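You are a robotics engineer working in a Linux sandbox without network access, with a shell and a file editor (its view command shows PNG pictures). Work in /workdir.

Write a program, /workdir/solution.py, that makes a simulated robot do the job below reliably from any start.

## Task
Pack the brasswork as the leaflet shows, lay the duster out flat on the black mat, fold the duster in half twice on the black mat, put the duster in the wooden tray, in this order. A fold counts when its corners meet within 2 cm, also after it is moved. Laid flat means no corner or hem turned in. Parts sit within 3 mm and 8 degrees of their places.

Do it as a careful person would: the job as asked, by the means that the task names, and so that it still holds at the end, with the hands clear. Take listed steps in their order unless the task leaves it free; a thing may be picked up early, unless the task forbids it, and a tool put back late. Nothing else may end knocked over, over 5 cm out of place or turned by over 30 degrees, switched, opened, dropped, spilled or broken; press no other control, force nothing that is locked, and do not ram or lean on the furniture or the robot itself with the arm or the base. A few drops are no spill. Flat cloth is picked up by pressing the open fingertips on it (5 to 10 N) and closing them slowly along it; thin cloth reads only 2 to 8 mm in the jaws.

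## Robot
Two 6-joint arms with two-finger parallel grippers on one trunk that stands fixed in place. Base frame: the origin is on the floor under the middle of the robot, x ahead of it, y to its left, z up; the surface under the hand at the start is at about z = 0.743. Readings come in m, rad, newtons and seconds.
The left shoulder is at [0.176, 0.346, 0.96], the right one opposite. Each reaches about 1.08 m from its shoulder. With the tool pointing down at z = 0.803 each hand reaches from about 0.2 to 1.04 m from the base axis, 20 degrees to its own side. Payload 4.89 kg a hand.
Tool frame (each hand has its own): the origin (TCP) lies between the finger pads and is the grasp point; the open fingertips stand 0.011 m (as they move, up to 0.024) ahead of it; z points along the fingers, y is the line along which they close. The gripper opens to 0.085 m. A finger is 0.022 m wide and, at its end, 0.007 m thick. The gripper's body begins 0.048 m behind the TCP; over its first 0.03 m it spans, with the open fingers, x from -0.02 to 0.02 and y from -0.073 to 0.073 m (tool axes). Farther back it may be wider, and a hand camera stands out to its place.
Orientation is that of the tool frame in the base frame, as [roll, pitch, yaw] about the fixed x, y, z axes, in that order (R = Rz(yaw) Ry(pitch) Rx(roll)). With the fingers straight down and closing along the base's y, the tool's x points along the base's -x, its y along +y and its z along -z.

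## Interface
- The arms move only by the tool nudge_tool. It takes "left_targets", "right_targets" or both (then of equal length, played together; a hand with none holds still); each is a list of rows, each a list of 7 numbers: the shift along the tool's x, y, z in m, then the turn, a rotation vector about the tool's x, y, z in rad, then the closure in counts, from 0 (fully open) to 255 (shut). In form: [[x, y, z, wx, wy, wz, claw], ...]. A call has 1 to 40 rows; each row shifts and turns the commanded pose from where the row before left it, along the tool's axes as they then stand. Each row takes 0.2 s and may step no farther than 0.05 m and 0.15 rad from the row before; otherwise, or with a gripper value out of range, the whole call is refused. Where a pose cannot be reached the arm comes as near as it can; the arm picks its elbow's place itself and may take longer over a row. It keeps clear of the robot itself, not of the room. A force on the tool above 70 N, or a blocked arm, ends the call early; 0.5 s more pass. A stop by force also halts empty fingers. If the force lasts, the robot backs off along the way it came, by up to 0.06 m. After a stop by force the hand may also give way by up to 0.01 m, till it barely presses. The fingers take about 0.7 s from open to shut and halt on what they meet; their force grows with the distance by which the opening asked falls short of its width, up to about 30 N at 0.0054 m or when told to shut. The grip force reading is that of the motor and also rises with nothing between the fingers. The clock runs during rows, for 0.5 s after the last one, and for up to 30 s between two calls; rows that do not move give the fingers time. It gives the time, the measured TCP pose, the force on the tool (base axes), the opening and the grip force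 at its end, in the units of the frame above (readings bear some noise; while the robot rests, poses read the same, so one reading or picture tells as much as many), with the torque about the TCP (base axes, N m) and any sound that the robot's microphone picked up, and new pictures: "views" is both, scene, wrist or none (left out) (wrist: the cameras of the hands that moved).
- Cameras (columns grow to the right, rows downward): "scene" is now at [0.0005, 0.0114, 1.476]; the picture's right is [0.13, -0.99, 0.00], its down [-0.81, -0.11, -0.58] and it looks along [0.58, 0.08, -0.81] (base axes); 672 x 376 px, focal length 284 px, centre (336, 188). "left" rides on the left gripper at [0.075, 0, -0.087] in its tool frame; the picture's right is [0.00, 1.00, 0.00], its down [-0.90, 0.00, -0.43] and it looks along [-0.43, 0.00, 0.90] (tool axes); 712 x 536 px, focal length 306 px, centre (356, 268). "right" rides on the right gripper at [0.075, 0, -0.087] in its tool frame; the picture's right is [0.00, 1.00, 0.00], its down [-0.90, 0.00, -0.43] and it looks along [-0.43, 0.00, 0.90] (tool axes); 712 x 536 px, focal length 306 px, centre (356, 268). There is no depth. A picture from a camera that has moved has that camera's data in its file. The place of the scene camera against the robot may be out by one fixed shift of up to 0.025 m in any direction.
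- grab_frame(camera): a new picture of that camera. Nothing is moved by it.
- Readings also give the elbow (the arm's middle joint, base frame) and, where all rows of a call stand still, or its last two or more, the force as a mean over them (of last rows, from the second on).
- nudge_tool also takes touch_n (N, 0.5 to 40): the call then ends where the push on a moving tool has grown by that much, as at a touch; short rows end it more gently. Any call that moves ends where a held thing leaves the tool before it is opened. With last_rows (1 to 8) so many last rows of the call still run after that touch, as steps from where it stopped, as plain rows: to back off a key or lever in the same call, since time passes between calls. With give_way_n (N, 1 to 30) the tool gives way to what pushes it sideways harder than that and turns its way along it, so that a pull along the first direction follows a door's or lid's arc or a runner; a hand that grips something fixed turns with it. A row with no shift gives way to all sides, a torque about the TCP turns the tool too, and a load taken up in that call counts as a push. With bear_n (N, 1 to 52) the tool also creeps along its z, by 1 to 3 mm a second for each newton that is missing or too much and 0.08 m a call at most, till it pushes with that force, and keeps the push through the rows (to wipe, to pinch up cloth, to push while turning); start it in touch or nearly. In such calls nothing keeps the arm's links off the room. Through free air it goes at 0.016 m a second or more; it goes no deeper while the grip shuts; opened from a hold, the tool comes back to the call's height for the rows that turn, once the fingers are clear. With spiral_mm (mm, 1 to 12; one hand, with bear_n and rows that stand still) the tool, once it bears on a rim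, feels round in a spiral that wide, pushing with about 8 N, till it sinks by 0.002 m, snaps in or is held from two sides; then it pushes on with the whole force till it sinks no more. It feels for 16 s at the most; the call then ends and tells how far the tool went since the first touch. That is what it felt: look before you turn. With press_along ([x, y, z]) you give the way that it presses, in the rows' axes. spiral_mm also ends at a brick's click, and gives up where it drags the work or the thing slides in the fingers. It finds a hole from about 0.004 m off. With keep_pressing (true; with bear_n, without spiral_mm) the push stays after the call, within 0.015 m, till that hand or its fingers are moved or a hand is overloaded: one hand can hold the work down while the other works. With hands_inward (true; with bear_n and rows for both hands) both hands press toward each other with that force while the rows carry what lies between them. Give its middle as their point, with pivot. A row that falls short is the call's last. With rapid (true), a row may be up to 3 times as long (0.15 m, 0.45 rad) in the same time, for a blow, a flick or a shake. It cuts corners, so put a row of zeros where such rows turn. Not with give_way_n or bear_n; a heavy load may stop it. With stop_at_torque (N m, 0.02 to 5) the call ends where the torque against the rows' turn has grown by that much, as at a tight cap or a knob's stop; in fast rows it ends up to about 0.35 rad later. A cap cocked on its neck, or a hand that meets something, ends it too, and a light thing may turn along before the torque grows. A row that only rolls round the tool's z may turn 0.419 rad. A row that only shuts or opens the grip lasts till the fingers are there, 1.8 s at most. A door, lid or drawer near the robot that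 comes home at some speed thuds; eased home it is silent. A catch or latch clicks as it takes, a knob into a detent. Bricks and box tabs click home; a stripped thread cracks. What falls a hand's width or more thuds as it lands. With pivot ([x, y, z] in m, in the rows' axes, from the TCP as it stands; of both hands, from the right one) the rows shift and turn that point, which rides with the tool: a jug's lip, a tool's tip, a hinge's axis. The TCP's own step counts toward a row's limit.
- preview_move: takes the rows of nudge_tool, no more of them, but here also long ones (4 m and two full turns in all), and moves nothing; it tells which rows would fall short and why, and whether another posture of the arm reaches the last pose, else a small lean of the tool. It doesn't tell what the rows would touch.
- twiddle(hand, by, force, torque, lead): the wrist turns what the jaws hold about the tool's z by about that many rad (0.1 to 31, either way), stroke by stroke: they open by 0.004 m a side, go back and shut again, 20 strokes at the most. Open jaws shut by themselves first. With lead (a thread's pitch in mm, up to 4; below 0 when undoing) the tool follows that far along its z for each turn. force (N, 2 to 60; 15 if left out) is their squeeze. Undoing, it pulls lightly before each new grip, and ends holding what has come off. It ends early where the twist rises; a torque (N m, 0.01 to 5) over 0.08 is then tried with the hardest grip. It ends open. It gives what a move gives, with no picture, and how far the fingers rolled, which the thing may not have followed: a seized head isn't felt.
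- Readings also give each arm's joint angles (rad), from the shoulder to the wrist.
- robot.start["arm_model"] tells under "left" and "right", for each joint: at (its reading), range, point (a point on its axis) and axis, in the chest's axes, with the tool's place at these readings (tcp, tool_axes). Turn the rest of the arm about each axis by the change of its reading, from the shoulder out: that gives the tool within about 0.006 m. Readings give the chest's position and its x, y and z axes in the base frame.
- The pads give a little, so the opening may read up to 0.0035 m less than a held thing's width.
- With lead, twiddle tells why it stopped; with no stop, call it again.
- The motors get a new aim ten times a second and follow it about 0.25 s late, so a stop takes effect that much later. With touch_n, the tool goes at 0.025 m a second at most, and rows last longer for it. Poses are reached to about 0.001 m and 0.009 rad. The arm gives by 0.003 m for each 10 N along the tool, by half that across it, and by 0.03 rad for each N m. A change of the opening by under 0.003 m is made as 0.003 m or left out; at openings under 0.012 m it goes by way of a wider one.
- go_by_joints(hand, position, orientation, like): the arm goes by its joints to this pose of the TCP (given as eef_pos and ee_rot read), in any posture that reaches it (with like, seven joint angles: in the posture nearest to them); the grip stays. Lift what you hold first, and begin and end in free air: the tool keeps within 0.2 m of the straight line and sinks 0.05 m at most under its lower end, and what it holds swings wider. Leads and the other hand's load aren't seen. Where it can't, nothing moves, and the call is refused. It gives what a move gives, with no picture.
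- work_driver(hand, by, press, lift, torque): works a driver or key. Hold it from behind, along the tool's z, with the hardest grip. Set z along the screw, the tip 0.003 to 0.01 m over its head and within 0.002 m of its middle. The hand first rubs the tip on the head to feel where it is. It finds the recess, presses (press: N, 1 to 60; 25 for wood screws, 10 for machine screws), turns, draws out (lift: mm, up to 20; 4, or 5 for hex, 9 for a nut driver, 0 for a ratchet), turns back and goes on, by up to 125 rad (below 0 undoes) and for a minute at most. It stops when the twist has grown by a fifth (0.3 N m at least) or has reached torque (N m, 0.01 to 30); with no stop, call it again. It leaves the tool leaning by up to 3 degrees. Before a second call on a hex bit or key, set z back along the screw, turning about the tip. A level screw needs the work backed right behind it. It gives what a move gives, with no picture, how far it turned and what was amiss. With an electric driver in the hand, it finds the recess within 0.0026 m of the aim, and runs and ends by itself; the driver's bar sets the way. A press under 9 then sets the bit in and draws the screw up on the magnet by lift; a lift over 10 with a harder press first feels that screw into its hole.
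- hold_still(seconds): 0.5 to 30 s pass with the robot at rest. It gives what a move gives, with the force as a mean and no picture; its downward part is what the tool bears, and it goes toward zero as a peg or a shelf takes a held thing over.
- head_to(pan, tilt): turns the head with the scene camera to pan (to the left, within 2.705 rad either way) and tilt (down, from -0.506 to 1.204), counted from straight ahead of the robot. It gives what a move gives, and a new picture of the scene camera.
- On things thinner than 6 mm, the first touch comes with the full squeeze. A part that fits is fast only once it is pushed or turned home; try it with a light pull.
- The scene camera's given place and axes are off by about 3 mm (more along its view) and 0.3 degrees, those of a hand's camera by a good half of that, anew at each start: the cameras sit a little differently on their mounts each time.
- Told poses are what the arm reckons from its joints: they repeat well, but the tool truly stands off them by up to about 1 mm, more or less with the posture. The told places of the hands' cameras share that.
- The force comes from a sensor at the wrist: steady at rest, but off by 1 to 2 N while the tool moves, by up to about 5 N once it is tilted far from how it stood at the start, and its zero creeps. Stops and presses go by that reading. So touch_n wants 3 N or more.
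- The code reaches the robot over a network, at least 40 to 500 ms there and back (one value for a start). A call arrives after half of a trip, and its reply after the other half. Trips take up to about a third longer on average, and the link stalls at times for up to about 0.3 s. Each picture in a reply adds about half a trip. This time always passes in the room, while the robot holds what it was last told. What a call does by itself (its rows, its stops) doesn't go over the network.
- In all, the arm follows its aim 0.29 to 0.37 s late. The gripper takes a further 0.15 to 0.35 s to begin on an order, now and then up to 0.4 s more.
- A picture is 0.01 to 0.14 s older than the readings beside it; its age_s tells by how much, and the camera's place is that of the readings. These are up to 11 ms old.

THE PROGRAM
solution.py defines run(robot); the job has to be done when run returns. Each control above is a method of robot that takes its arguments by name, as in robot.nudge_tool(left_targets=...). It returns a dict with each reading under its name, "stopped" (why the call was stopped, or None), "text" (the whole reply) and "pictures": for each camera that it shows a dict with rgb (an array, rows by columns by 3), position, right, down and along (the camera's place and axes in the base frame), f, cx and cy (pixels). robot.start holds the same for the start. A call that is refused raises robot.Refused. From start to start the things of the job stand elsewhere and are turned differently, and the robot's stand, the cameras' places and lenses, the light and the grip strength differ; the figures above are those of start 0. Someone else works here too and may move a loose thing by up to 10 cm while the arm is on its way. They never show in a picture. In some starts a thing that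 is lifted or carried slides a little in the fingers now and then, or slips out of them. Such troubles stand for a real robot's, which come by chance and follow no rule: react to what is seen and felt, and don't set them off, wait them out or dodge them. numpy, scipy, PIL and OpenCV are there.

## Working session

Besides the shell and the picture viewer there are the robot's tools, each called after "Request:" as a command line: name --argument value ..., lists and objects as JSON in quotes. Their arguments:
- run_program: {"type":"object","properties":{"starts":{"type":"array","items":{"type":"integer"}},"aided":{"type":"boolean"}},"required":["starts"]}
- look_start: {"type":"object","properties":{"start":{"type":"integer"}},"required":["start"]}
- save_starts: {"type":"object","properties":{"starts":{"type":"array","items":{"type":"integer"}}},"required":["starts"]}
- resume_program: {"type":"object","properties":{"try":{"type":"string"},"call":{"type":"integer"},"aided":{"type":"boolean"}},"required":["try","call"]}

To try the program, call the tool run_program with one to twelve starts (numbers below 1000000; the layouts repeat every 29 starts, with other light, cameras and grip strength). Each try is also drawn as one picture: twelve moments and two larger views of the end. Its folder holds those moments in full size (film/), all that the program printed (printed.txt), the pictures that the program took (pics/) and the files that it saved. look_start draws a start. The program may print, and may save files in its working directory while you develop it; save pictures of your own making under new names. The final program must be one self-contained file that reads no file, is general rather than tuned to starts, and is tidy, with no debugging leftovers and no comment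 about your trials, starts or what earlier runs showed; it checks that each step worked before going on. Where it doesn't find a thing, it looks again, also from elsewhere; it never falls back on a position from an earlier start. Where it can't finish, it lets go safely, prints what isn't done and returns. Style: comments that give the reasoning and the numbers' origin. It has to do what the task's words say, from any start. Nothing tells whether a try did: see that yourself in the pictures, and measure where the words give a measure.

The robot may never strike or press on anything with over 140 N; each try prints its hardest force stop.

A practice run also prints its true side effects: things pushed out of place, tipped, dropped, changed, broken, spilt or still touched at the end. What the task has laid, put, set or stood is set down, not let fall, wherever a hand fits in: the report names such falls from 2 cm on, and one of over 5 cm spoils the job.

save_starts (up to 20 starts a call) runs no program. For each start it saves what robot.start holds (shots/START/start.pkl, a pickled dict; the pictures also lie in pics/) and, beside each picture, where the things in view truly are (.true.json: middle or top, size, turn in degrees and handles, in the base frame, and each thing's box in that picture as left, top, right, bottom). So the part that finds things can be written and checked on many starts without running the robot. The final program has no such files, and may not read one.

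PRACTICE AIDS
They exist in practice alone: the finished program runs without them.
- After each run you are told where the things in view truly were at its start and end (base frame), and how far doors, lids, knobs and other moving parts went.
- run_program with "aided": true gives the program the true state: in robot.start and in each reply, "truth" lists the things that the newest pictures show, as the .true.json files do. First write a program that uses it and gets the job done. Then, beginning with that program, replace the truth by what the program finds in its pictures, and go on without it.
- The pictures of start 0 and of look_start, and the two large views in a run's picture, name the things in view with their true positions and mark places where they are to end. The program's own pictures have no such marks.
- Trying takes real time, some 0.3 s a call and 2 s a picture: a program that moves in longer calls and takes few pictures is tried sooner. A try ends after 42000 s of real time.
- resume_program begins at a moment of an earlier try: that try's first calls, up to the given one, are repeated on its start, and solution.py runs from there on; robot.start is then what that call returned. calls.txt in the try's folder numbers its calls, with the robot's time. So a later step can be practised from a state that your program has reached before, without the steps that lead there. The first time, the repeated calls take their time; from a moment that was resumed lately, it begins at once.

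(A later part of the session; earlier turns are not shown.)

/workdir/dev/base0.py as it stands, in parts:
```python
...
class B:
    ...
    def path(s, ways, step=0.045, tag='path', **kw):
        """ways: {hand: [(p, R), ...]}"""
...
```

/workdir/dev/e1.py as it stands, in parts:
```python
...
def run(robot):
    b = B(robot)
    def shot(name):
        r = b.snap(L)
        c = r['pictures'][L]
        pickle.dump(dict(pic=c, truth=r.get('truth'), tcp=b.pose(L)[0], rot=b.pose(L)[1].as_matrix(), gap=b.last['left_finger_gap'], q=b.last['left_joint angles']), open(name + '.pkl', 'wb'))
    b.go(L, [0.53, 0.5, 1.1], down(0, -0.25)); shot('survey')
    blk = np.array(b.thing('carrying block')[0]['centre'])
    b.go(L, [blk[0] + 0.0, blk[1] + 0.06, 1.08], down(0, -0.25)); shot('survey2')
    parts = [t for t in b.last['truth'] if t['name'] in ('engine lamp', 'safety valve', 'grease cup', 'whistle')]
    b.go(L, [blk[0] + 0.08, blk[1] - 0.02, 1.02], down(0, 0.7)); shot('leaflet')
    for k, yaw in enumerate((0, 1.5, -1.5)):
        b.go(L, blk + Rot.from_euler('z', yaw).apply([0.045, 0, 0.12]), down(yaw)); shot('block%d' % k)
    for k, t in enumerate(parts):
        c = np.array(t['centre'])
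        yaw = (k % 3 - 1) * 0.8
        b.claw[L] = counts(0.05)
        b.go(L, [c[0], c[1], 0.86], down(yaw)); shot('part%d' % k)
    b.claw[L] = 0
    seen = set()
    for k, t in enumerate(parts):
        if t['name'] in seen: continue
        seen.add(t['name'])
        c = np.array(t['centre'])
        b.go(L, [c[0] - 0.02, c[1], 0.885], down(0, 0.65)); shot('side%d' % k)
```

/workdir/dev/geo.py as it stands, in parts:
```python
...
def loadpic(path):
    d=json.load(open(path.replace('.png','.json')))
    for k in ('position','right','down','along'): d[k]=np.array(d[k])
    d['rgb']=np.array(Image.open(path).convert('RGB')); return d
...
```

View /workdir/dev/m.png

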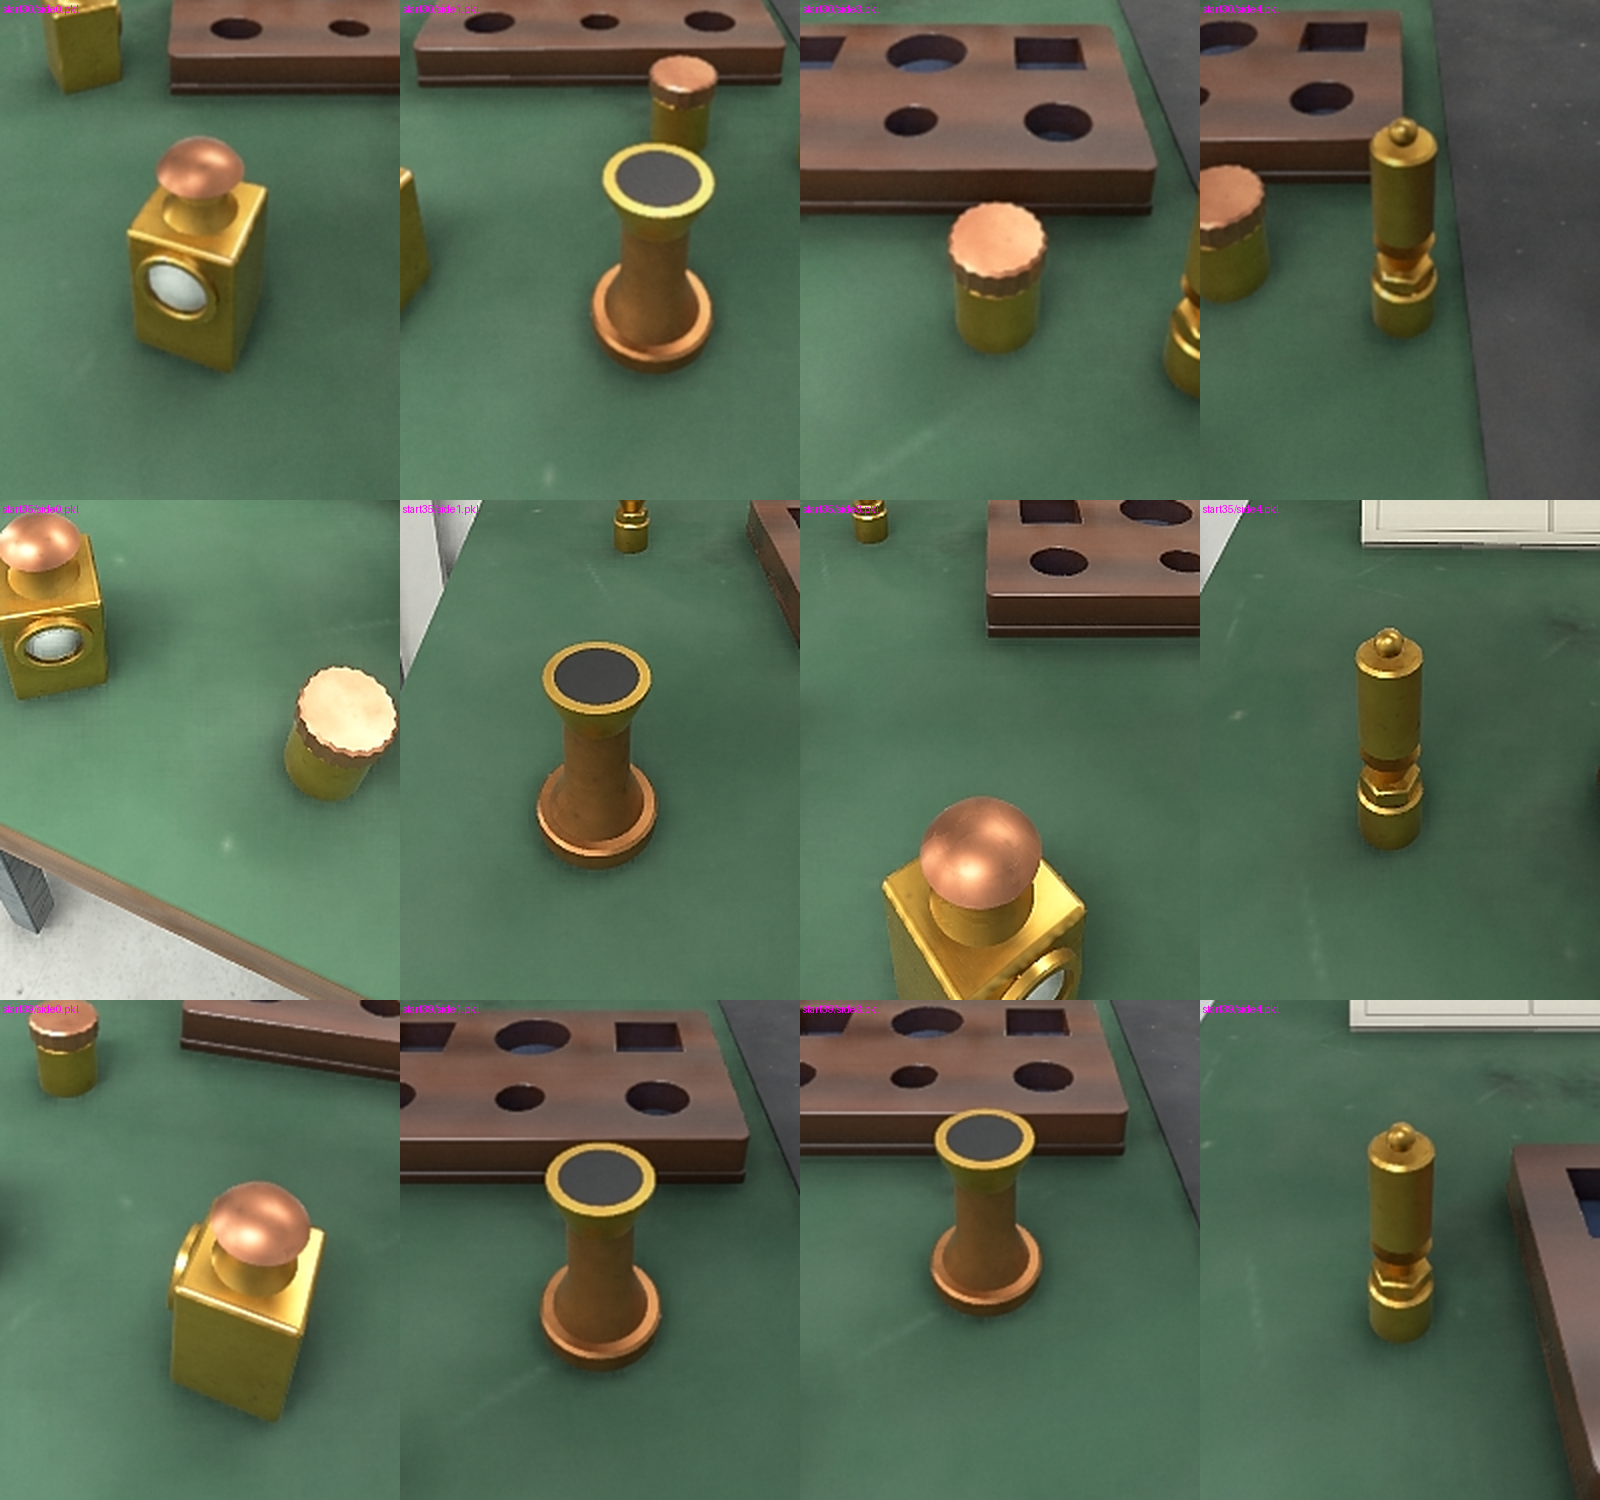

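View /workdir/dev/m2.png

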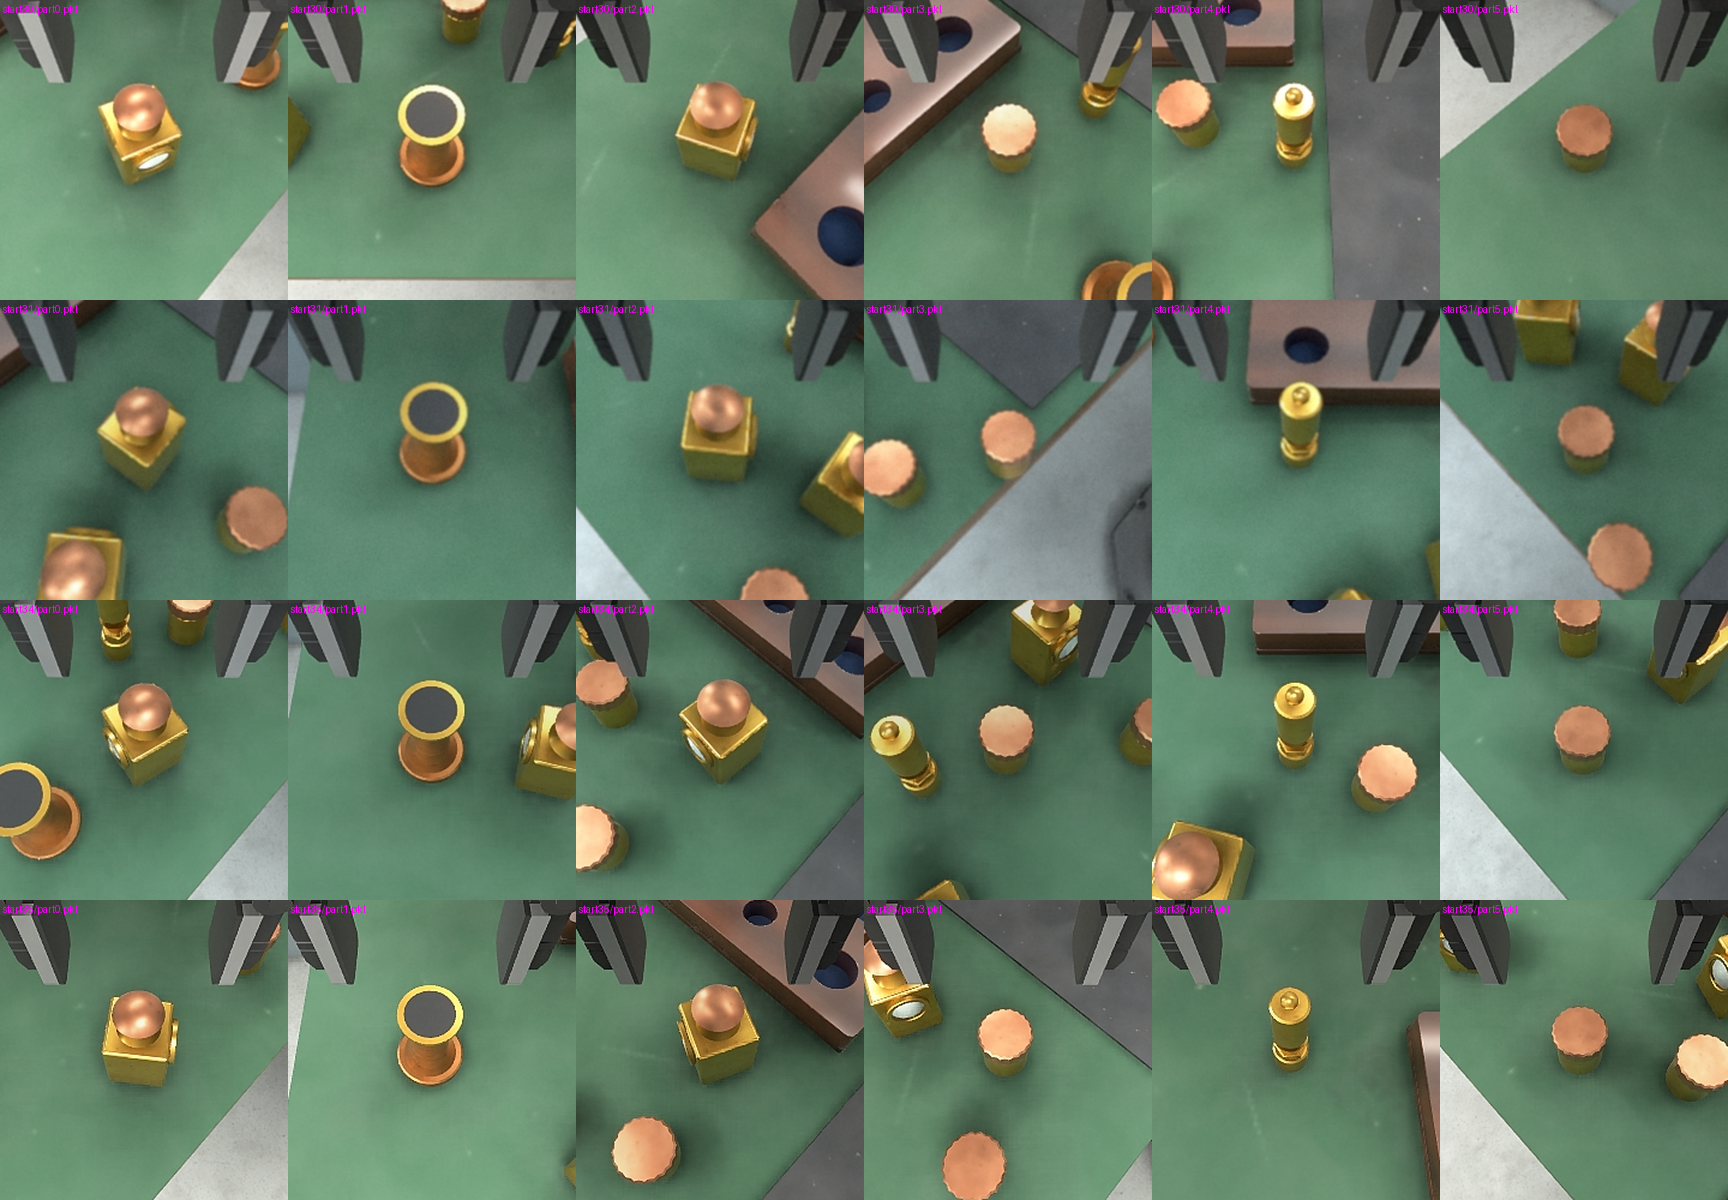

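```bash
mkdir -p /workdir/src; cd /workdir; cat > dev/p1.py <<'E'
import sys,pickle,glob,numpy as np,cv2
from scipy.optimize import minimize
from PIL import Image
np.set_printoptions(suppress=True,precision=3,linewidth=200)
BRASS,COPPER,DARK,GLASS=1,2,3,4
def proj(c,P):
    D=np.asarray(P,float)-c['position']; z=D@c['along']
    return np.stack([c['cx']+c['f']*(D@c['right'])/z, c['cy']+c['f']*(D@c['down'])/z],-1)
A=np.linspace(0,2*np.pi,24,endpoint=False); CIR=np.c_[np.cos(A),np.sin(A)]
def frus(*zr): return np.vstack([np.c_[CIR*r,np.full(24,z)] for z,r in zip(zr[::2],zr[1::2])])/1000
def box(h,w=16): return np.array([[x,y,z] for x in(-w,w) for y in(-w,w) for z in(0,h)])/1000
def lens(x0,x1,z,r): return np.vstack([np.c_[np.full(24,x),CIR*r+[0,z]] for x in (x0,x1)])/1000
P0={'engine lamp':[46,16,9.5,57,12,63,8.5,31,11.5,8.5,19],'safety valve':[19,7,15,22,10,46,15,11.5,56],'grease cup':[13,27,14.3,36],'whistle':[10,14,8.5,21,5,29,9,66,3.5]}
def model(k,p):
    if k=='engine lamp': return [(BRASS,box(p[0],p[1])),(BRASS,frus(p[0],p[2],p[3],p[2]-1)),(COPPER,frus(p[3],p[4],p[3]+2,p[4]-.3,p[5],p[6],66,2))],[(BRASS,lens(16,p[10],p[7],p[8])),(GLASS,lens(p[10],p[10],p[7],p[9]))]
    if k=='safety valve': return [(COPPER,frus(0,p[0],p[1],p[0])),(COPPER,frus(p[1],p[2],p[3],p[4])),(COPPER,frus(p[3],p[4],p[5],p[4])),(BRASS,frus(p[5],p[4],p[8],p[6],58,p[6])),(DARK,frus(58,p[7]))],[]
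    if k=='grease cup': return [(BRASS,frus(0,p[0],p[1],p[0])),(COPPER,frus(p[1],p[2],p[3],p[2]))],[]
    return [(BRASS,frus(0,p[0],p[1],p[0])),(BRASS,frus(p[1],p[2],p[3],p[2])),(BRASS,frus(p[3],p[4],p[5],p[4])),(BRASS,frus(p[5],p[6],p[7],p[6])),(BRASS,frus(p[7],p[8],73.5,p[8],75,1.5))],[]
def render(c,mod,xy,yaw,org,S,shape):
    R=np.array([[np.cos(yaw),-np.sin(yaw),0],[np.sin(yaw),np.cos(yaw),0],[0,0,1]]); o=np.array([*xy,0.74])
    body,ln=mod
    front=(c['position']-o)@R[:,0]>0.016
    pieces=body[:1]+ln+body[1:] if front else ln[:1]+body
    im=np.zeros(shape,np.uint8)
    for m,P in pieces:
        q=((proj(c,P@R.T+o)-org)*S-0.5)*16
        cv2.fillConvexPoly(im,cv2.convexHull(np.round(q).astype(np.int32)),m,cv2.LINE_8,4)
    return im
def chroma(rgb):
    l=np.log(rgb.astype(np.float32)+8); a=l[...,0]-l[...,1]; b=l[...,2]-l[...,1]
    g=(a<-0.2)&(b<-0.03)&(b>-0.5)&(rgb[...,1]>50)
    a0,b0,l0=np.median(a[g]),np.median(b[g]),np.median(l[...,1][g])
    return a-a0-0.38,b-b0-0.25,l[...,1]-l0,(a0,b0,np.exp(l0))
def ramp(v,lo,hi): return np.clip((v-lo)/(hi-lo),0,1)
def cases():
    for f in sorted(glob.glob('runs/010_*/part*.pkl')+glob.glob('runs/010_*/side*.pkl')):
        d=pickle.load(open(f,'rb')); c=d['pic']
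        for k in('position','right','down','along'): c[k]=np.array(c[k])
        T=[t for t in d['truth'] if t['name'] in P0]
        for t in T:
            u=proj(c,t['centre'])
            if abs(u[0]-356)<40 and 60<u[1]<290: yield f,c,t
if __name__=='__main__':
    pts={k:[] for k in range(6)}; refs=[]
    for f,c,t in cases():
        a,b,l,ref=chroma(c['rgb']); refs.append(ref)
        org=np.round(proj(c,t['centre'])).astype(int)-75; org=np.maximum(org,0); sl=np.s_[org[1]:org[1]+150,org[0]:org[0]+150]
        a,b,l=a[sl],b[sl],l[sl]
        w=cv2.resize(2*ramp(a-b,0.1,0.3)-1,None,fx=2,fy=2)
        mod=model(t['name'],P0[t['name']]); yaw=np.radians(t['yaw']-90)
        r=minimize(lambda v:-w[render(c,mod,t['centre'][:2]+v/1000,yaw,org,2,w.shape)>0].sum(),[0,0],method='Nelder-Mead',options=dict(initial_simplex=[[0,0],[2,0],[0,2]],xatol=.05,fatol=1))
        im=render(c,mod,t['centre'][:2]+r.x/1000,yaw,org,1,a.shape)
        for m in range(5):
            k=cv2.erode((im==m).astype(np.uint8),np.ones((5,5)))>0
            v=np.c_[a[k],b[k],l[k]]; pts[m].append(v[::(25 if m==0 else 2)])
    print(np.percentile(refs,[0,5,50,95,100],axis=0))
    out=np.full((700,1400,3),255,np.uint8)
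    for m,col in zip(range(5),((0,160,0),(200,180,0),(255,0,0),(0,0,0),(0,0,255))):
        v=np.vstack(pts[m]); v=v[np.random.permutation(len(v))[:12000]]
        for p in v:
            cv2.circle(out,(int(250+p[0]*350),int(200-p[1]*250)),0,col); cv2.circle(out,(int(950+(p[0]-p[1])*200),int(250-p[2]*200)),0,col)
    for x in np.arange(-.6,1.21,.2): cv2.putText(out,'%.1f'%x,(int(240+x*350),690),0,.4,(0,0,0))
    for x in np.arange(-.5,2.21,.25): cv2.putText(out,'%.2f'%x,(int(935+x*200),690),0,.35,(0,0,0))
    for y in np.arange(-1.8,.8,.2): cv2.putText(out,'%.1f'%y,(0,int(204-y*250)),0,.4,(0,0,0)); cv2.putText(out,'%.1f'%y,(720,int(254-y*200)),0,.4,(0,0,0))
    Image.fromarray(out).save('dev/m.png')
E
python dev/p1.py
```

```text
[[ -0.358  -0.271  99.   ]
 [ -0.357  -0.249 110.   ]
 [ -0.315  -0.204 134.   ]
 [ -0.26   -0.157 162.5  ]
 [ -0.249  -0.154 174.   ]]
```

View /workdir/dev/m.png

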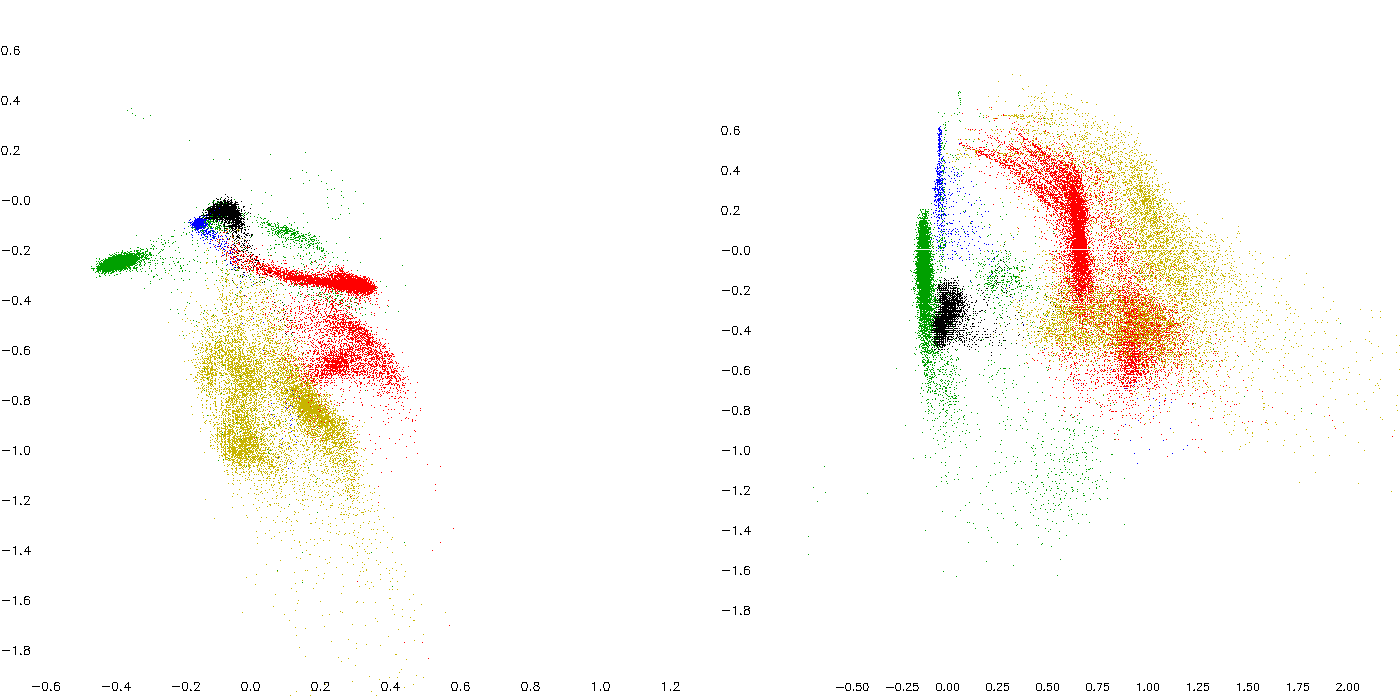

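```bash
cd /workdir; cat > dev/p2.py <<'E'
import sys; sys.path.insert(0,'dev')
from p1 import *
def maps(rgb):
    a,b,l,_=chroma(rgb); a=a+0.08; b=b+0.05; warm=a-b
    metal=np.maximum(ramp(warm,0.1,0.5),ramp(l,0.25,0.45)*ramp(warm,0.0,0.2))
    cop=ramp(a/np.maximum(warm,0.1),0.24,0.40)
    neu=1-ramp(np.hypot(a,b),0.1,0.3)
    return [0*a,2*metal*(1-.6*cop)-1,2*metal*(.4+.6*cop)-1,2*neu-1,2*neu-1]
C={k:[] for k in P0}
S=3
for f,c,t in cases():
    org=np.maximum(np.round(proj(c,t['centre'])).astype(int)-[55,70],0); sl=np.s_[org[1]:org[1]+140,org[0]:org[0]+110]
    M=np.stack([cv2.resize(m[sl].astype(np.float32),None,fx=S,fy=S) for m in maps(c['rgb'])])
    C[t['name']].append(dict(f=f,c=c,t=t,org=org,M=M,v=np.zeros(3),rgb=c['rgb'][sl]))
def score(e,mod,v):
    t=e['t']; im=render(e['c'],mod,t['centre'][:2]+v[:2]/1000,np.radians(t['yaw']-90+v[2]*3),e['org'],S,e['M'].shape[1:])
    return np.take_along_axis(e['M'],im[None],0).sum()/S/S
def fitv(e,mod):
    r=minimize(lambda v:-score(e,mod,v),e['v'],method='Nelder-Mead',options=dict(initial_simplex=e['v']+np.r_[[np.zeros(3)],np.eye(3)],xatol=.08,fatol=2)); e['v']=r.x
tiles=[]
for k in P0:
    p=np.array(P0[k],float); E=C[k][:30]
    for it,st in enumerate((1,.5,.25)):
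        for e in E: fitv(e,model(k,p))
        tot=lambda p:(lambda m:sum(score(e,m,e['v']) for e in E))(model(k,p))
        best=tot(p)
        for i in range(len(p)):
            for d in(st,-st):
                for _ in range(4):
                    q=p.copy(); q[i]+=d; s=tot(q)
                    if s>best: best,p=s,q
                    else: break
    print(k,len(E),list(map(float,p)),np.std([e['v'] for e in E],0),np.mean([e['v'] for e in E],0),flush=True)
    row=[]
    for e in E[:5]:
        t=e['t']; im=render(e['c'],model(k,p),t['centre'][:2]+e['v'][:2]/1000,np.radians(t['yaw']-90+e['v'][2]*3),e['org'],S,e['M'].shape[1:])
        o=cv2.resize(e['rgb'],None,fx=S,fy=S); o[cv2.Laplacian(im,cv2.CV_8U)>0]=(255,0,255); row.append(o[::-1,::-1])
    tiles.append(np.hstack(row))
Image.fromarray(np.vstack(tiles)).save('dev/m.png')
E
time python dev/p2.py
```

```text
engine lamp 30 [44.0, 15.75, 10.25, 57.25, 12.25, 62.75, 8.5, 32.0, 11.5, 7.5, 19.0] [2.241 1.387 0.339] [ 1.62   0.243 -0.044]
safety valve 25 [18.5, 7.5, 9.75, 25.0, 9.25, 39.0, 15.5, 11.25, 56.25] [1.898 0.758 1.826] [0.177 0.234 0.885]
grease cup 30 [13.0, 29.5, 14.3, 34.0] [1.318 0.996 1.445] [0.69  0.518 0.513]
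whistle 24 [10.0, 18.0, 9.5, 20.5, 5.0, 30.0, 9.0, 66.5, 3.0] [1.319 1.003 1.23 ] [0.629 0.152 0.693]
real	0m20.348s
user	0m19.508s
sys	0m0.981s
```

View /workdir/dev/m.png

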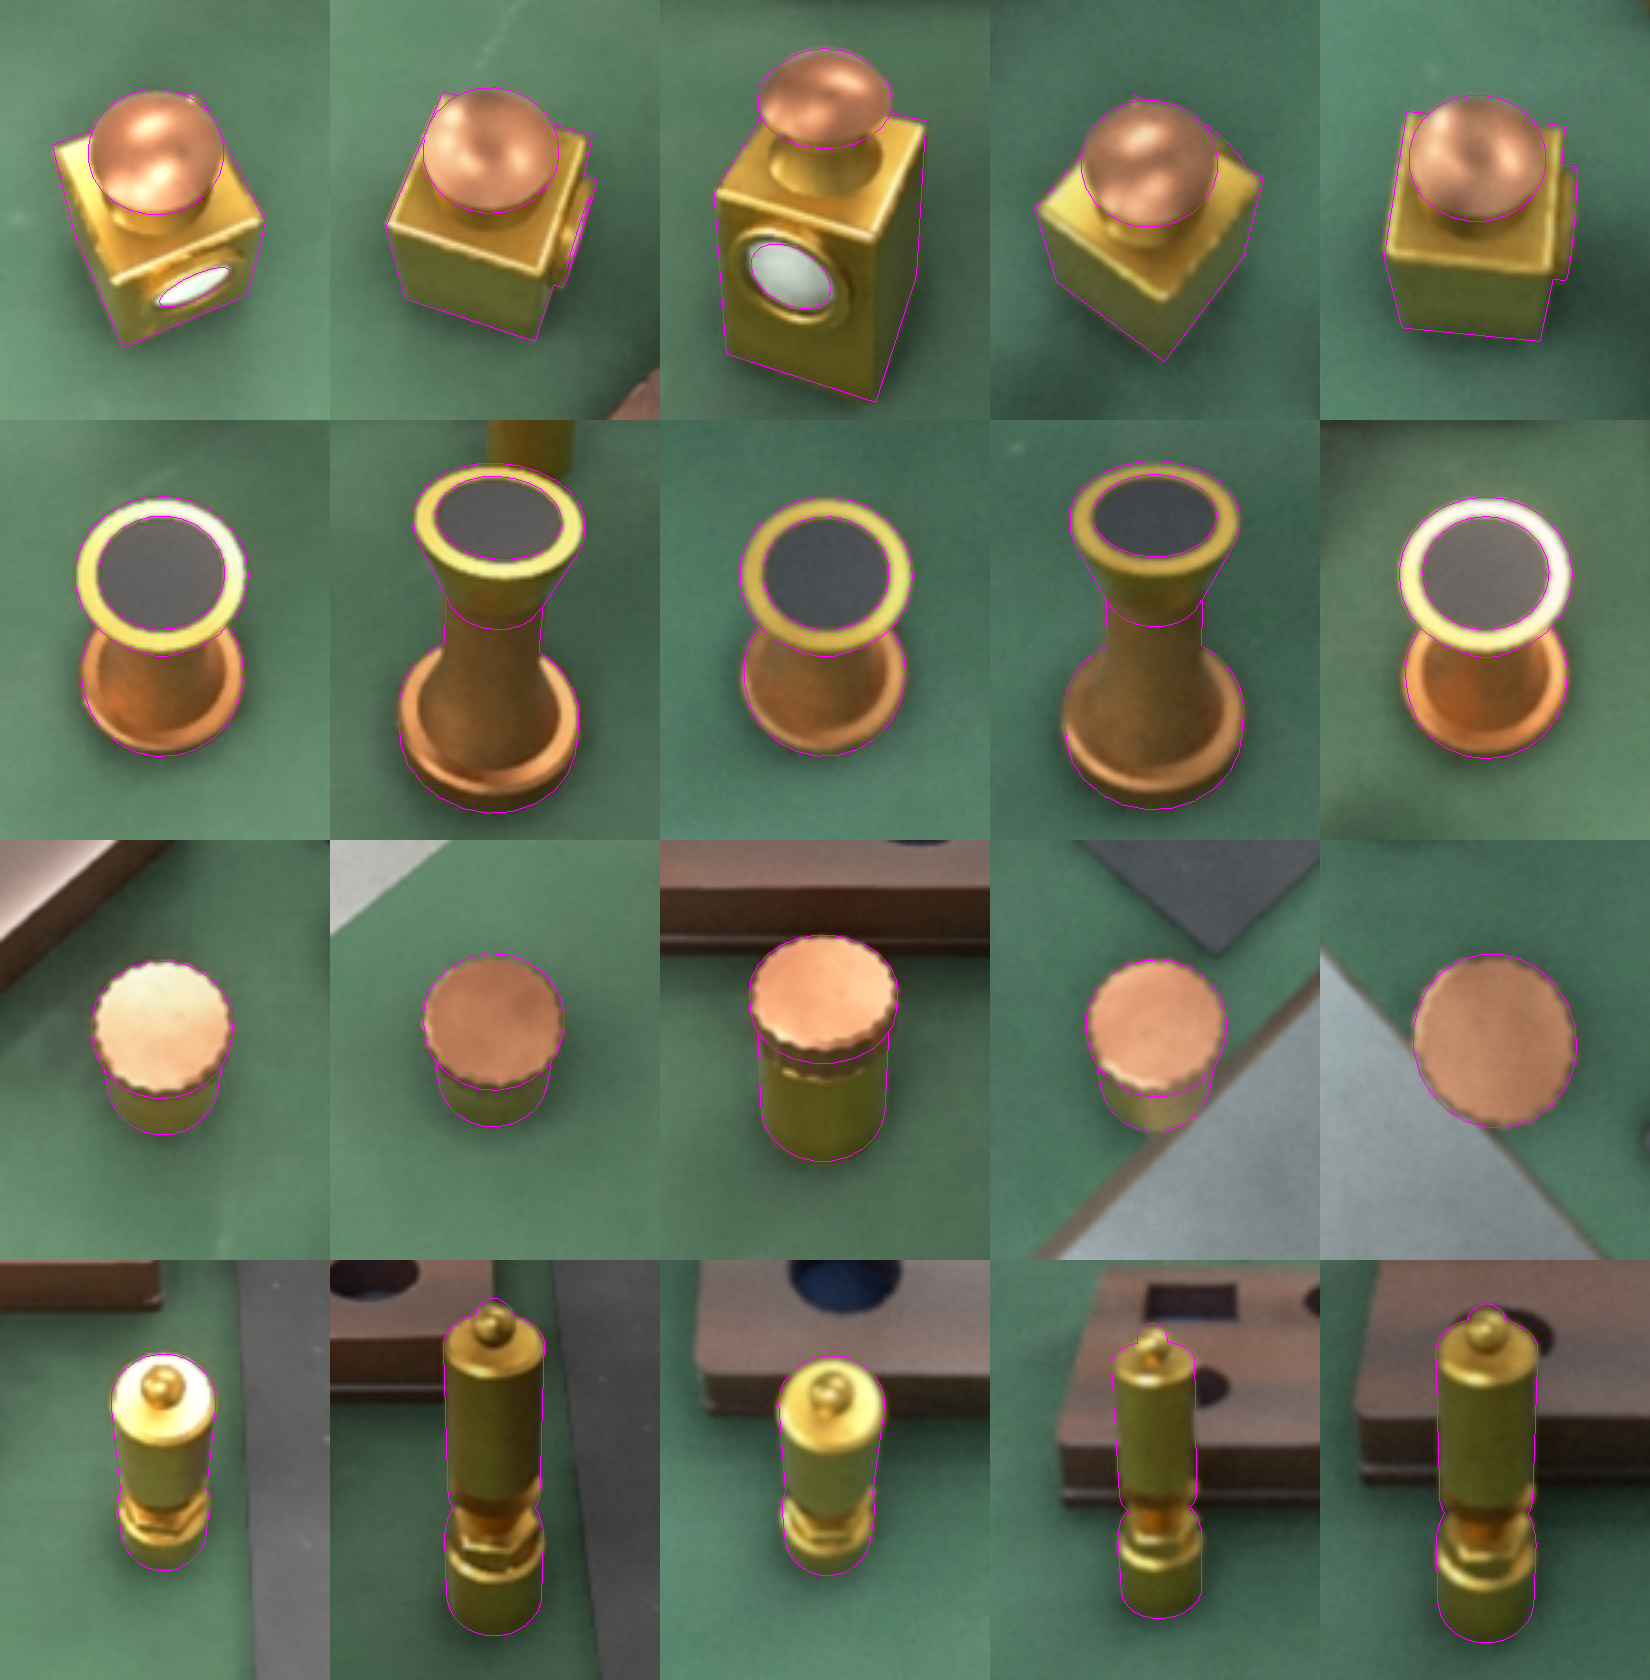

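```bash
cd /workdir; cat > dev/t.py <<'E'
import sys; sys.path.insert(0,'dev')
from p1 import *
from scipy.spatial.transform import Rotation as Rot
for s in (30,31,32,33):
    for k in range(6):
        d=pickle.load(open(f'runs/010_start{s}/part{k}.pkl','rb'))
        t=min([t for t in d['truth'] if 'centre' in t],key=lambda t:np.linalg.norm(np.array(t['centre'])[:2]-d['tcp'][:2]))
        c=d['pic']; R=d['rot']
        print(s,k,(d['tcp']-[*t['centre'][:2],0.86])*1000, R[:2,2]*1000, R.T@(np.array(c['position'])-d['tcp'])*1000, R.T@np.array(c['along']), c['f'],c.get('age_s'),d['gap'])
print(c.keys())
E
python dev/t.py; head -c 1500 runs/010_start30/calls.txt; python - <<'E'
import pickle
d=pickle.load(open('/workdir/shots/0/start.pkl','rb'))
print(d['arm_model'])
E
```

```text
30 0 [-0.8 -0.7  0. ] [1.144 1.108] [ 75.458   0.118 -86.8  ] [-0.431  0.     0.902] 306.2 0.069 0.0504
30 1 [1.2 0.4 0.1] [1.98  3.604] [ 75.227   0.434 -87.05 ] [-0.431 -0.002  0.902] 306.2 0.086 0.0504
30 2 [ 0.  -0.9 -0.3] [-3.697 -8.958] [ 74.746   0.314 -86.832] [-0.43  -0.     0.903] 306.2 0.079 0.0504
30 3 [-0.4  0.4 -1.8] [ 6.253 11.639] [ 75.443   0.385 -87.501] [-0.431 -0.001  0.902] 306.2 0.093 0.0504
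30 4 [ 0.  -0.4  0.8] [-1.006 -3.591] [ 74.888   0.267 -87.427] [-0.431 -0.     0.903] 306.2 0.076 0.0504
30 5 [-1.   0.3 -0.6] [-0.946 -3.262] [ 74.582   0.213 -87.177] [-0.431 -0.     0.902] 306.2 0.092 0.0504
31 0 [-0.1 -0.5 -0.4] [-3.929  3.149] [ 75.113   0.185 -87.526] [-0.43  -0.     0.903] 306.2 0.131 0.0504
31 1 [0.5 0.7 0.1] [-5.001 -3.591] [ 74.936   0.357 -87.028] [-0.431  0.     0.902] 306.2 0.11 0.0504
31 2 [-1.  -0.2 -1.7] [8.865 3.914] [ 74.876   0.175 -87.379] [-0.429  0.     0.903] 306.2 0.112 0.0504
31 3 [ 1.5 -0.9  1.2] [-1.182 -3.938] [ 75.642   0.166 -87.253] [-0.432 -0.001  0.902] 306.2 0.109 0.0504
31 4 [-0.6  1.4 -0.6] [ 0.009 -1.593] [ 75.301  -0.118 -87.1  ] [-0.431 -0.     0.903] 306.2 0.115 0.0504
31 5 [-1.2  0.   0.7] [0.247 2.545] [ 74.434   0.286 -86.749] [-0.43  -0.     0.903] 306.2 0.128 0.0504
32 0 [-0.3  0.4  0.4] [ 1.819 -1.021] [ 74.861   0.33  -87.15 ] [-0.425 -0.002  0.905] 306.2 0.125 0.0504
32 1 [-0.4 -0.9 -1.2] [-0.009  5.593] [ 74.999   1.008 -87.396] [-0.429 -0.005  0.903] 306.2 0.141 0.0504
32 2 [0.9 0.9 0.2] [-2.333 -7.514] [ 75.419   0.309 -86.876] [-0.432  0.001  0.902] 306.2 0.137 0.0504
32 3 [-0.4 -0.6 -0.3] [2.571 2.509] [ 75.1     0.247 -87.4  ] [-0.43  -0.001  0.903] 306.2 0.109 0.0504
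32 4 [0.5 0.6 0.1] [-3.994  3.599] [ 75.047  -0.706 -87.104] [-0.431  0.     0.902] 306.2 0.129 0.0504
32 5 [-0.1 -0.7  0. ] [ 5.394 -2.486] [ 74.99   -0.077 -87.551] [-0.429  0.002  0.903] 306.2 0.136 0.0504
33 0 [-0.2 -0.3 -0.3] [-1.931 -6.045] [ 74.429   0.141 -87.226] [-0.43  -0.001  0.903] 306.2 0.053 0.0504
33 1 [ 0.3 -0.4  0.1] [-0.024  3.593] [ 74.808  -0.594 -87.103] [-0.432 -0.001  0.902] 306.2 0.05 0.0504
33 2 [ 1.1  0.6 -0.9] [-1.662 -3.972] [ 75.234  -0.152 -86.7  ] [-0.431  0.     0.902] 306.2 0.046 0.0504
33 3 [-0.6 -0.6 -0.3] [6.858 5.272] [ 75.076   0.031 -86.678] [-0.432 -0.002  0.902] 306.2 0.028 0.0504
33 4 [ 0.3  0.4 -1. ] [-4.98  -3.621] [ 74.941  -0.697 -87.324] [-0.43   0.     0.903] 306.2 0.041 0.0504
33 5 [-0.6 -1.3 -0.4] [2.537 0.319] [ 75.064   0.213 -87.051] [-0.429  0.     0.903] 306.2 0.043 0.0504
dict_keys(['position', 'right', 'down', 'along', 'f', 'cx', 'cy', 'age_s', 'rgb'])
1 1.6 s nudge_tool
2 1.7 s grab_frame
3 3.3 s nudge_tool
4 3.4 s grab_frame
5 5.6 s nudge_tool
6 5.7 s grab_frame
7 7.5 s nudge_tool
8 7.6 s grab_frame
9 10.6 s nudge_tool
10 10.7 s grab_frame
11 16.0 s nudge_tool
12 16.1 s grab_frame
13 18.3 s nudge_tool
14 18.4 s grab_frame
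15 20.4 s nudge_tool
16 20.5 s grab_frame
17 22.5 s nudge_tool
18 22.6 s grab_frame
19 25.8 s nudge_tool
20 25.9 s grab_frame
21 28.0 s nudge_tool
22 28.1 s grab_frame
23 30.5 s nudge_tool
24 30.6 s grab_frame
25 33.0 s nudge_tool
26 33.1 s grab_frame
27 34.5 s nudge_tool
28 34.6 s grab_frame
29 36.0 s nudge_tool
30 36.1 s grab_frame
31 37.3 s nudge_tool
32 37.4 s grab_frame
{'left': {'at': [-1.00479, 0.16057, 0.00017, 1.64288, 1.8038, 1.57062, -1.00548], 'range': [[-2.96706, 2.96706], [-1.65806, 1.95477], [0.0, 0.0], [0.03491, 2.86234], [-1.15192, 4.76475], [-2.96706, 2.96706], [-3.05433, 3.05433]], 'point': [[0.06, 0.42, 0.0], [0.1765, 0.346, 0.0], [0.1765, 0.346, 0.0], [0.1023, 0.4736, 0.4195], [0.3069, 0.7956, 0.3292], [0.4141, 0.7275, 0.3292], [0.4678, 0.8119, 0.2292]], 'axis': [[0.0, 0.0, -1.0], [-0.8441, 0.5363, 0.0], [0.0, 0.0, 0.0], [-0.8441, 0.5363, 0.0], [0.8441, -0.5363, 0.0], [0.5363, 0.8441, 0.0004], [-0.0003, -0.0003, 1.0]], 'slides': [False, False, False, False, False, False, False], 'tcp': [0.4678, 0.8119, 0.0872], 'tool_axes': [[-1.0, 0.0006, -0.0003], [0.0006, 1.0, 0.0003], [0.0003, 0.0003, -1.0]]}, 'right': {'at': [0.42307, 0.28554, 0.0, 1.44025, 1.72648, 1.57097, 0.42307], 'range': [[-2.96706, 2.96706], [-1.65806, 1.95477], [0.0, 0.0], [0.03491, 2.86234], [-1.15192, 4.76475], [-2.96706, 2.96706], [-3.05433, 3.05433]], 'point': [[0.06, -0.42, 0.0], [0.0034, -0.2942, 0.0], [0.0034, -0.2942, 0.0], [0.1663, -0.3645, 0.4078], [0.5194, -0.2055, 0.3473], [0.4673, -0.0897, 0.3473], [0.5586, -0.0486, 0.2474]], 'axis': [[0.0, 0.0, 1.0], [-0.4105, 0.9119, 0.0], [0.0, 0.0, 0.0], [-0.4105, 0.9119, 0.0], [0.4105, -0.9119, 0.0], [-0.9119, -0.4105, -0.0008], [0.0008, 0.0001, -1.0]], 'slides': [False, False, False, False, False, False, False], 'tcp': [0.5587, -0.0486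, 0.1053], 'tool_axes': [[-1.0, 0.0001, -0.0008], [0.0001, 1.0, 0.0001], [0.0008, 0.0001, -1.0]]}}
```

```bash
cd /workdir; python - <<'E'
import pickle,glob,json,numpy as np
np.set_printoptions(suppress=True,precision=3,linewidth=200)
for s in range(29):
    d=pickle.load(open(f'shots/{s}/start.pkl','rb'))
    T={}
    for f in glob.glob(f'shots/{s}/pics/*.true.json'):
        for t in json.load(open(f))['things']: T[(t['name'],tuple(t.get('centre',t.get('top'))))]=t
    T=list(T.values()); m=[t for t in T if t['name']=='black mat'][0]['top']
    P=np.array([t['centre'][:2] for t in T if t['name'] in('engine lamp','safety valve','grease cup','whistle')]).reshape(-1,2)
    r=np.linalg.norm(P-[0.06,0.42],axis=1)
    print(s,m[:2],d['left_eef_pos'],np.round(d['left_ee_rot'][2],2),d['right_eef_pos'],d['head pan, tilt'],len(P),r.min().round(3) if len(P) else '',(P-m[:2]).min(0) if len(P) else '',(P-m[:2]).max(0) if len(P) else '')
E
```

```text
0 [0.535, 0.1] [0.4676, 0.8118, 1.0472] -3.14 [0.5587, -0.0487, 1.0655] [0.131, 0.949] 6 0.365 [-0.119  0.329] [0.013 0.606]
1 [0.635, 0.1] [0.605, 0.3914, 0.9977] -3.14 [0.5439, -0.1374, 1.0445] [0.059, 0.862] 6 0.416 [-0.163  0.3  ] [-0.003  0.602]
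2 [0.585, 0.0] [0.623, 0.2028, 0.9876] -3.14 [0.5076, -0.237, 1.0462] [-0.014, 0.918] 6 0.322 [-0.221  0.313] [0.024 0.577]
3 [0.635, 0.0] [0.6749, 0.2768, 1.0642] 3.14 [0.5378, -0.159, 1.0463] [-0.037, 0.85] 6 0.401 [-0.178  0.327] [0.012 0.521]
4 [0.535, 0.1] [0.592, 0.5059, 0.9818] 3.14 [0.6563, -0.1307, 0.9844] [0.201, 0.955] 5 0.295 [-0.181  0.314] [-0.05   0.555]
5 [0.635, 0.1] [0.4918, 0.7857, 1.0882] -3.14 [0.6673, -0.2011, 1.0422] [0.173, 0.888] 6 0.407 [-0.17   0.354] [-0.089  0.57 ]
6 [0.535, 0.1] [0.548, 0.3291, 1.0337] 3.14 [0.6145, -0.1572, 1.0116] [0.124, 0.909] 6 0.31 [-0.173  0.333] [0.077 0.579]
7 [0.635, 0.05] [0.6183, 0.3994, 0.9859] -3.14 [0.6133, -0.2168, 1.0556] [0.068, 0.867] 6 0.385 [-0.192  0.395] [0.088 0.594]
8 [0.585, 0.0] [0.6234, 0.2226, 1.0054] -3.14 [0.5419, -0.2752, 1.0533] [-0.012, 0.895] 6 0.354 [-0.18   0.328] [-0.057  0.519]
9 [0.485, 0.1] [0.6601, 0.3686, 1.0801] 3.14 [0.5478, -0.1177, 1.0159] [0.155, 0.96] 6 0.264 [-0.167  0.321] [-0.059  0.56 ]
10 [0.585, 0.0] [0.6197, 0.3269, 1.0474] -3.14 [0.5356, -0.1656, 1.0394] [-0.012, 0.874] 6 0.34 [-0.196  0.334] [0.036 0.545]
11 [0.635, 0.05] [0.5828, 0.3646, 1.0004] -3.14 [0.572, -0.2173, 1.069] [0.038, 0.857] 6 0.382 [-0.197  0.309] [-0.022  0.589]
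12 [0.585, 0.1] [0.5625, 0.3066, 1.015] 3.14 [0.6262, -0.1124, 1.0159] [0.044, 0.881] 6 0.365 [-0.165  0.313] [0.094 0.547]
13 [0.635, 0.05] [0.5852, 0.3211, 1.041] -3.14 [0.5576, -0.2329, 1.0438] [-0.031, 0.876] 6 0.367 [-0.208  0.316] [-0.009  0.528]
14 [0.535, 0.1] [0.6149, 0.4251, 1.0198] 3.14 [0.5522, -0.095, 1.0854] [0.19, 1.002] 6 0.29 [-0.185  0.325] [-0.068  0.497]
15 [0.585, 0.1] [0.583, 0.4318, 1.0156] 3.14 [0.547, -0.1215, 1.0442] [0.145, 0.93] 6 0.355 [-0.17   0.321] [-0.013  0.549]
16 [0.585, 0.0] [0.6386, 0.2863, 0.9959] -3.14 [0.6446, -0.3036, 0.9852] [0.023, 0.937] 6 0.363 [-0.176  0.321] [-0.013  0.554]
17 [0.585, 0.1] [0.4851, 0.7891, 0.986] 3.14 [0.5566, -0.0653, 1.083] [0.202, 0.953] 6 0.359 [-0.166  0.316] [-0.074  0.597]
18 [0.585, 0.1] [0.5847, 0.3991, 0.9905] -3.14 [0.5486, -0.1154, 1.0427] [0.089, 0.902] 6 0.317 [-0.209  0.326] [0.035 0.597]
19 [0.635, 0.05] [0.7066, 0.3062, 1.0314] 3.14 [0.5226, -0.2034, 1.0662] [0.01, 0.873] 6 0.364 [-0.216  0.355] [-0.065  0.557]
20 [0.635, 0.05] [0.6216, 0.2868, 1.0105] -3.14 [0.6213, -0.2408, 1.0467] [0.021, 0.864] 6 0.386 [-0.189  0.318] [-0.056  0.537]
21 [0.535, 0.05] [0.6676, 0.4483, 1.0734] 3.14 [0.6723, -0.2645, 1.0724] [0.059, 0.908] 6 0.3 [-0.175  0.311] [-0.028  0.585]
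22 [0.585, 0.1] [0.4799, 0.7943, 1.0707] 3.14 [0.5565, -0.0655, 1.0758] [0.197, 0.953] 6 0.374 [-0.173  0.302] [0.017 0.58 ]
23 [0.685, 0.1] [0.5466, 0.3939, 1.0777] 3.14 [0.5442, -0.1332, 1.0524] [0.101, 0.836] 6 0.453 [-0.178  0.331] [-0.005  0.532]
24 [0.685, 0.05] [0.5103, 0.2313, 1.0476] 3.14 [0.6657, -0.2661, 1.021] [0.061, 0.848] 6 0.447 [-0.181  0.325] [-0.089  0.562]
25 [0.585, 0.0] [0.5812, 0.3071, 1.0221] -3.14 [0.5976, -0.2633, 1.0603] [0.065, 0.927] 6 0.325 [-0.2    0.321] [0.076 0.562]
26 [0.485, 0.1] [0.5088, 0.3688, 1.0607] 3.14 [0.6416, -0.0808, 0.99] [0.129, 1.021] 6 0.273 [-0.165  0.341] [0.041 0.561]
27 [0.635, 0.1] [0.4793, 0.7941, 1.0682] -3.14 [0.5514, -0.1039, 1.0163] [0.108, 0.869] 6 0.417 [-0.173  0.32 ] [-0.016  0.558]
28 [0.585, 0.05] [0.5386, 0.3061, 1.0076] 3.14 [0.5921, -0.1925, 0.9876] [0.026, 0.906] 6 0.329 [-0.202  0.302] [-0.062  0.509]
```

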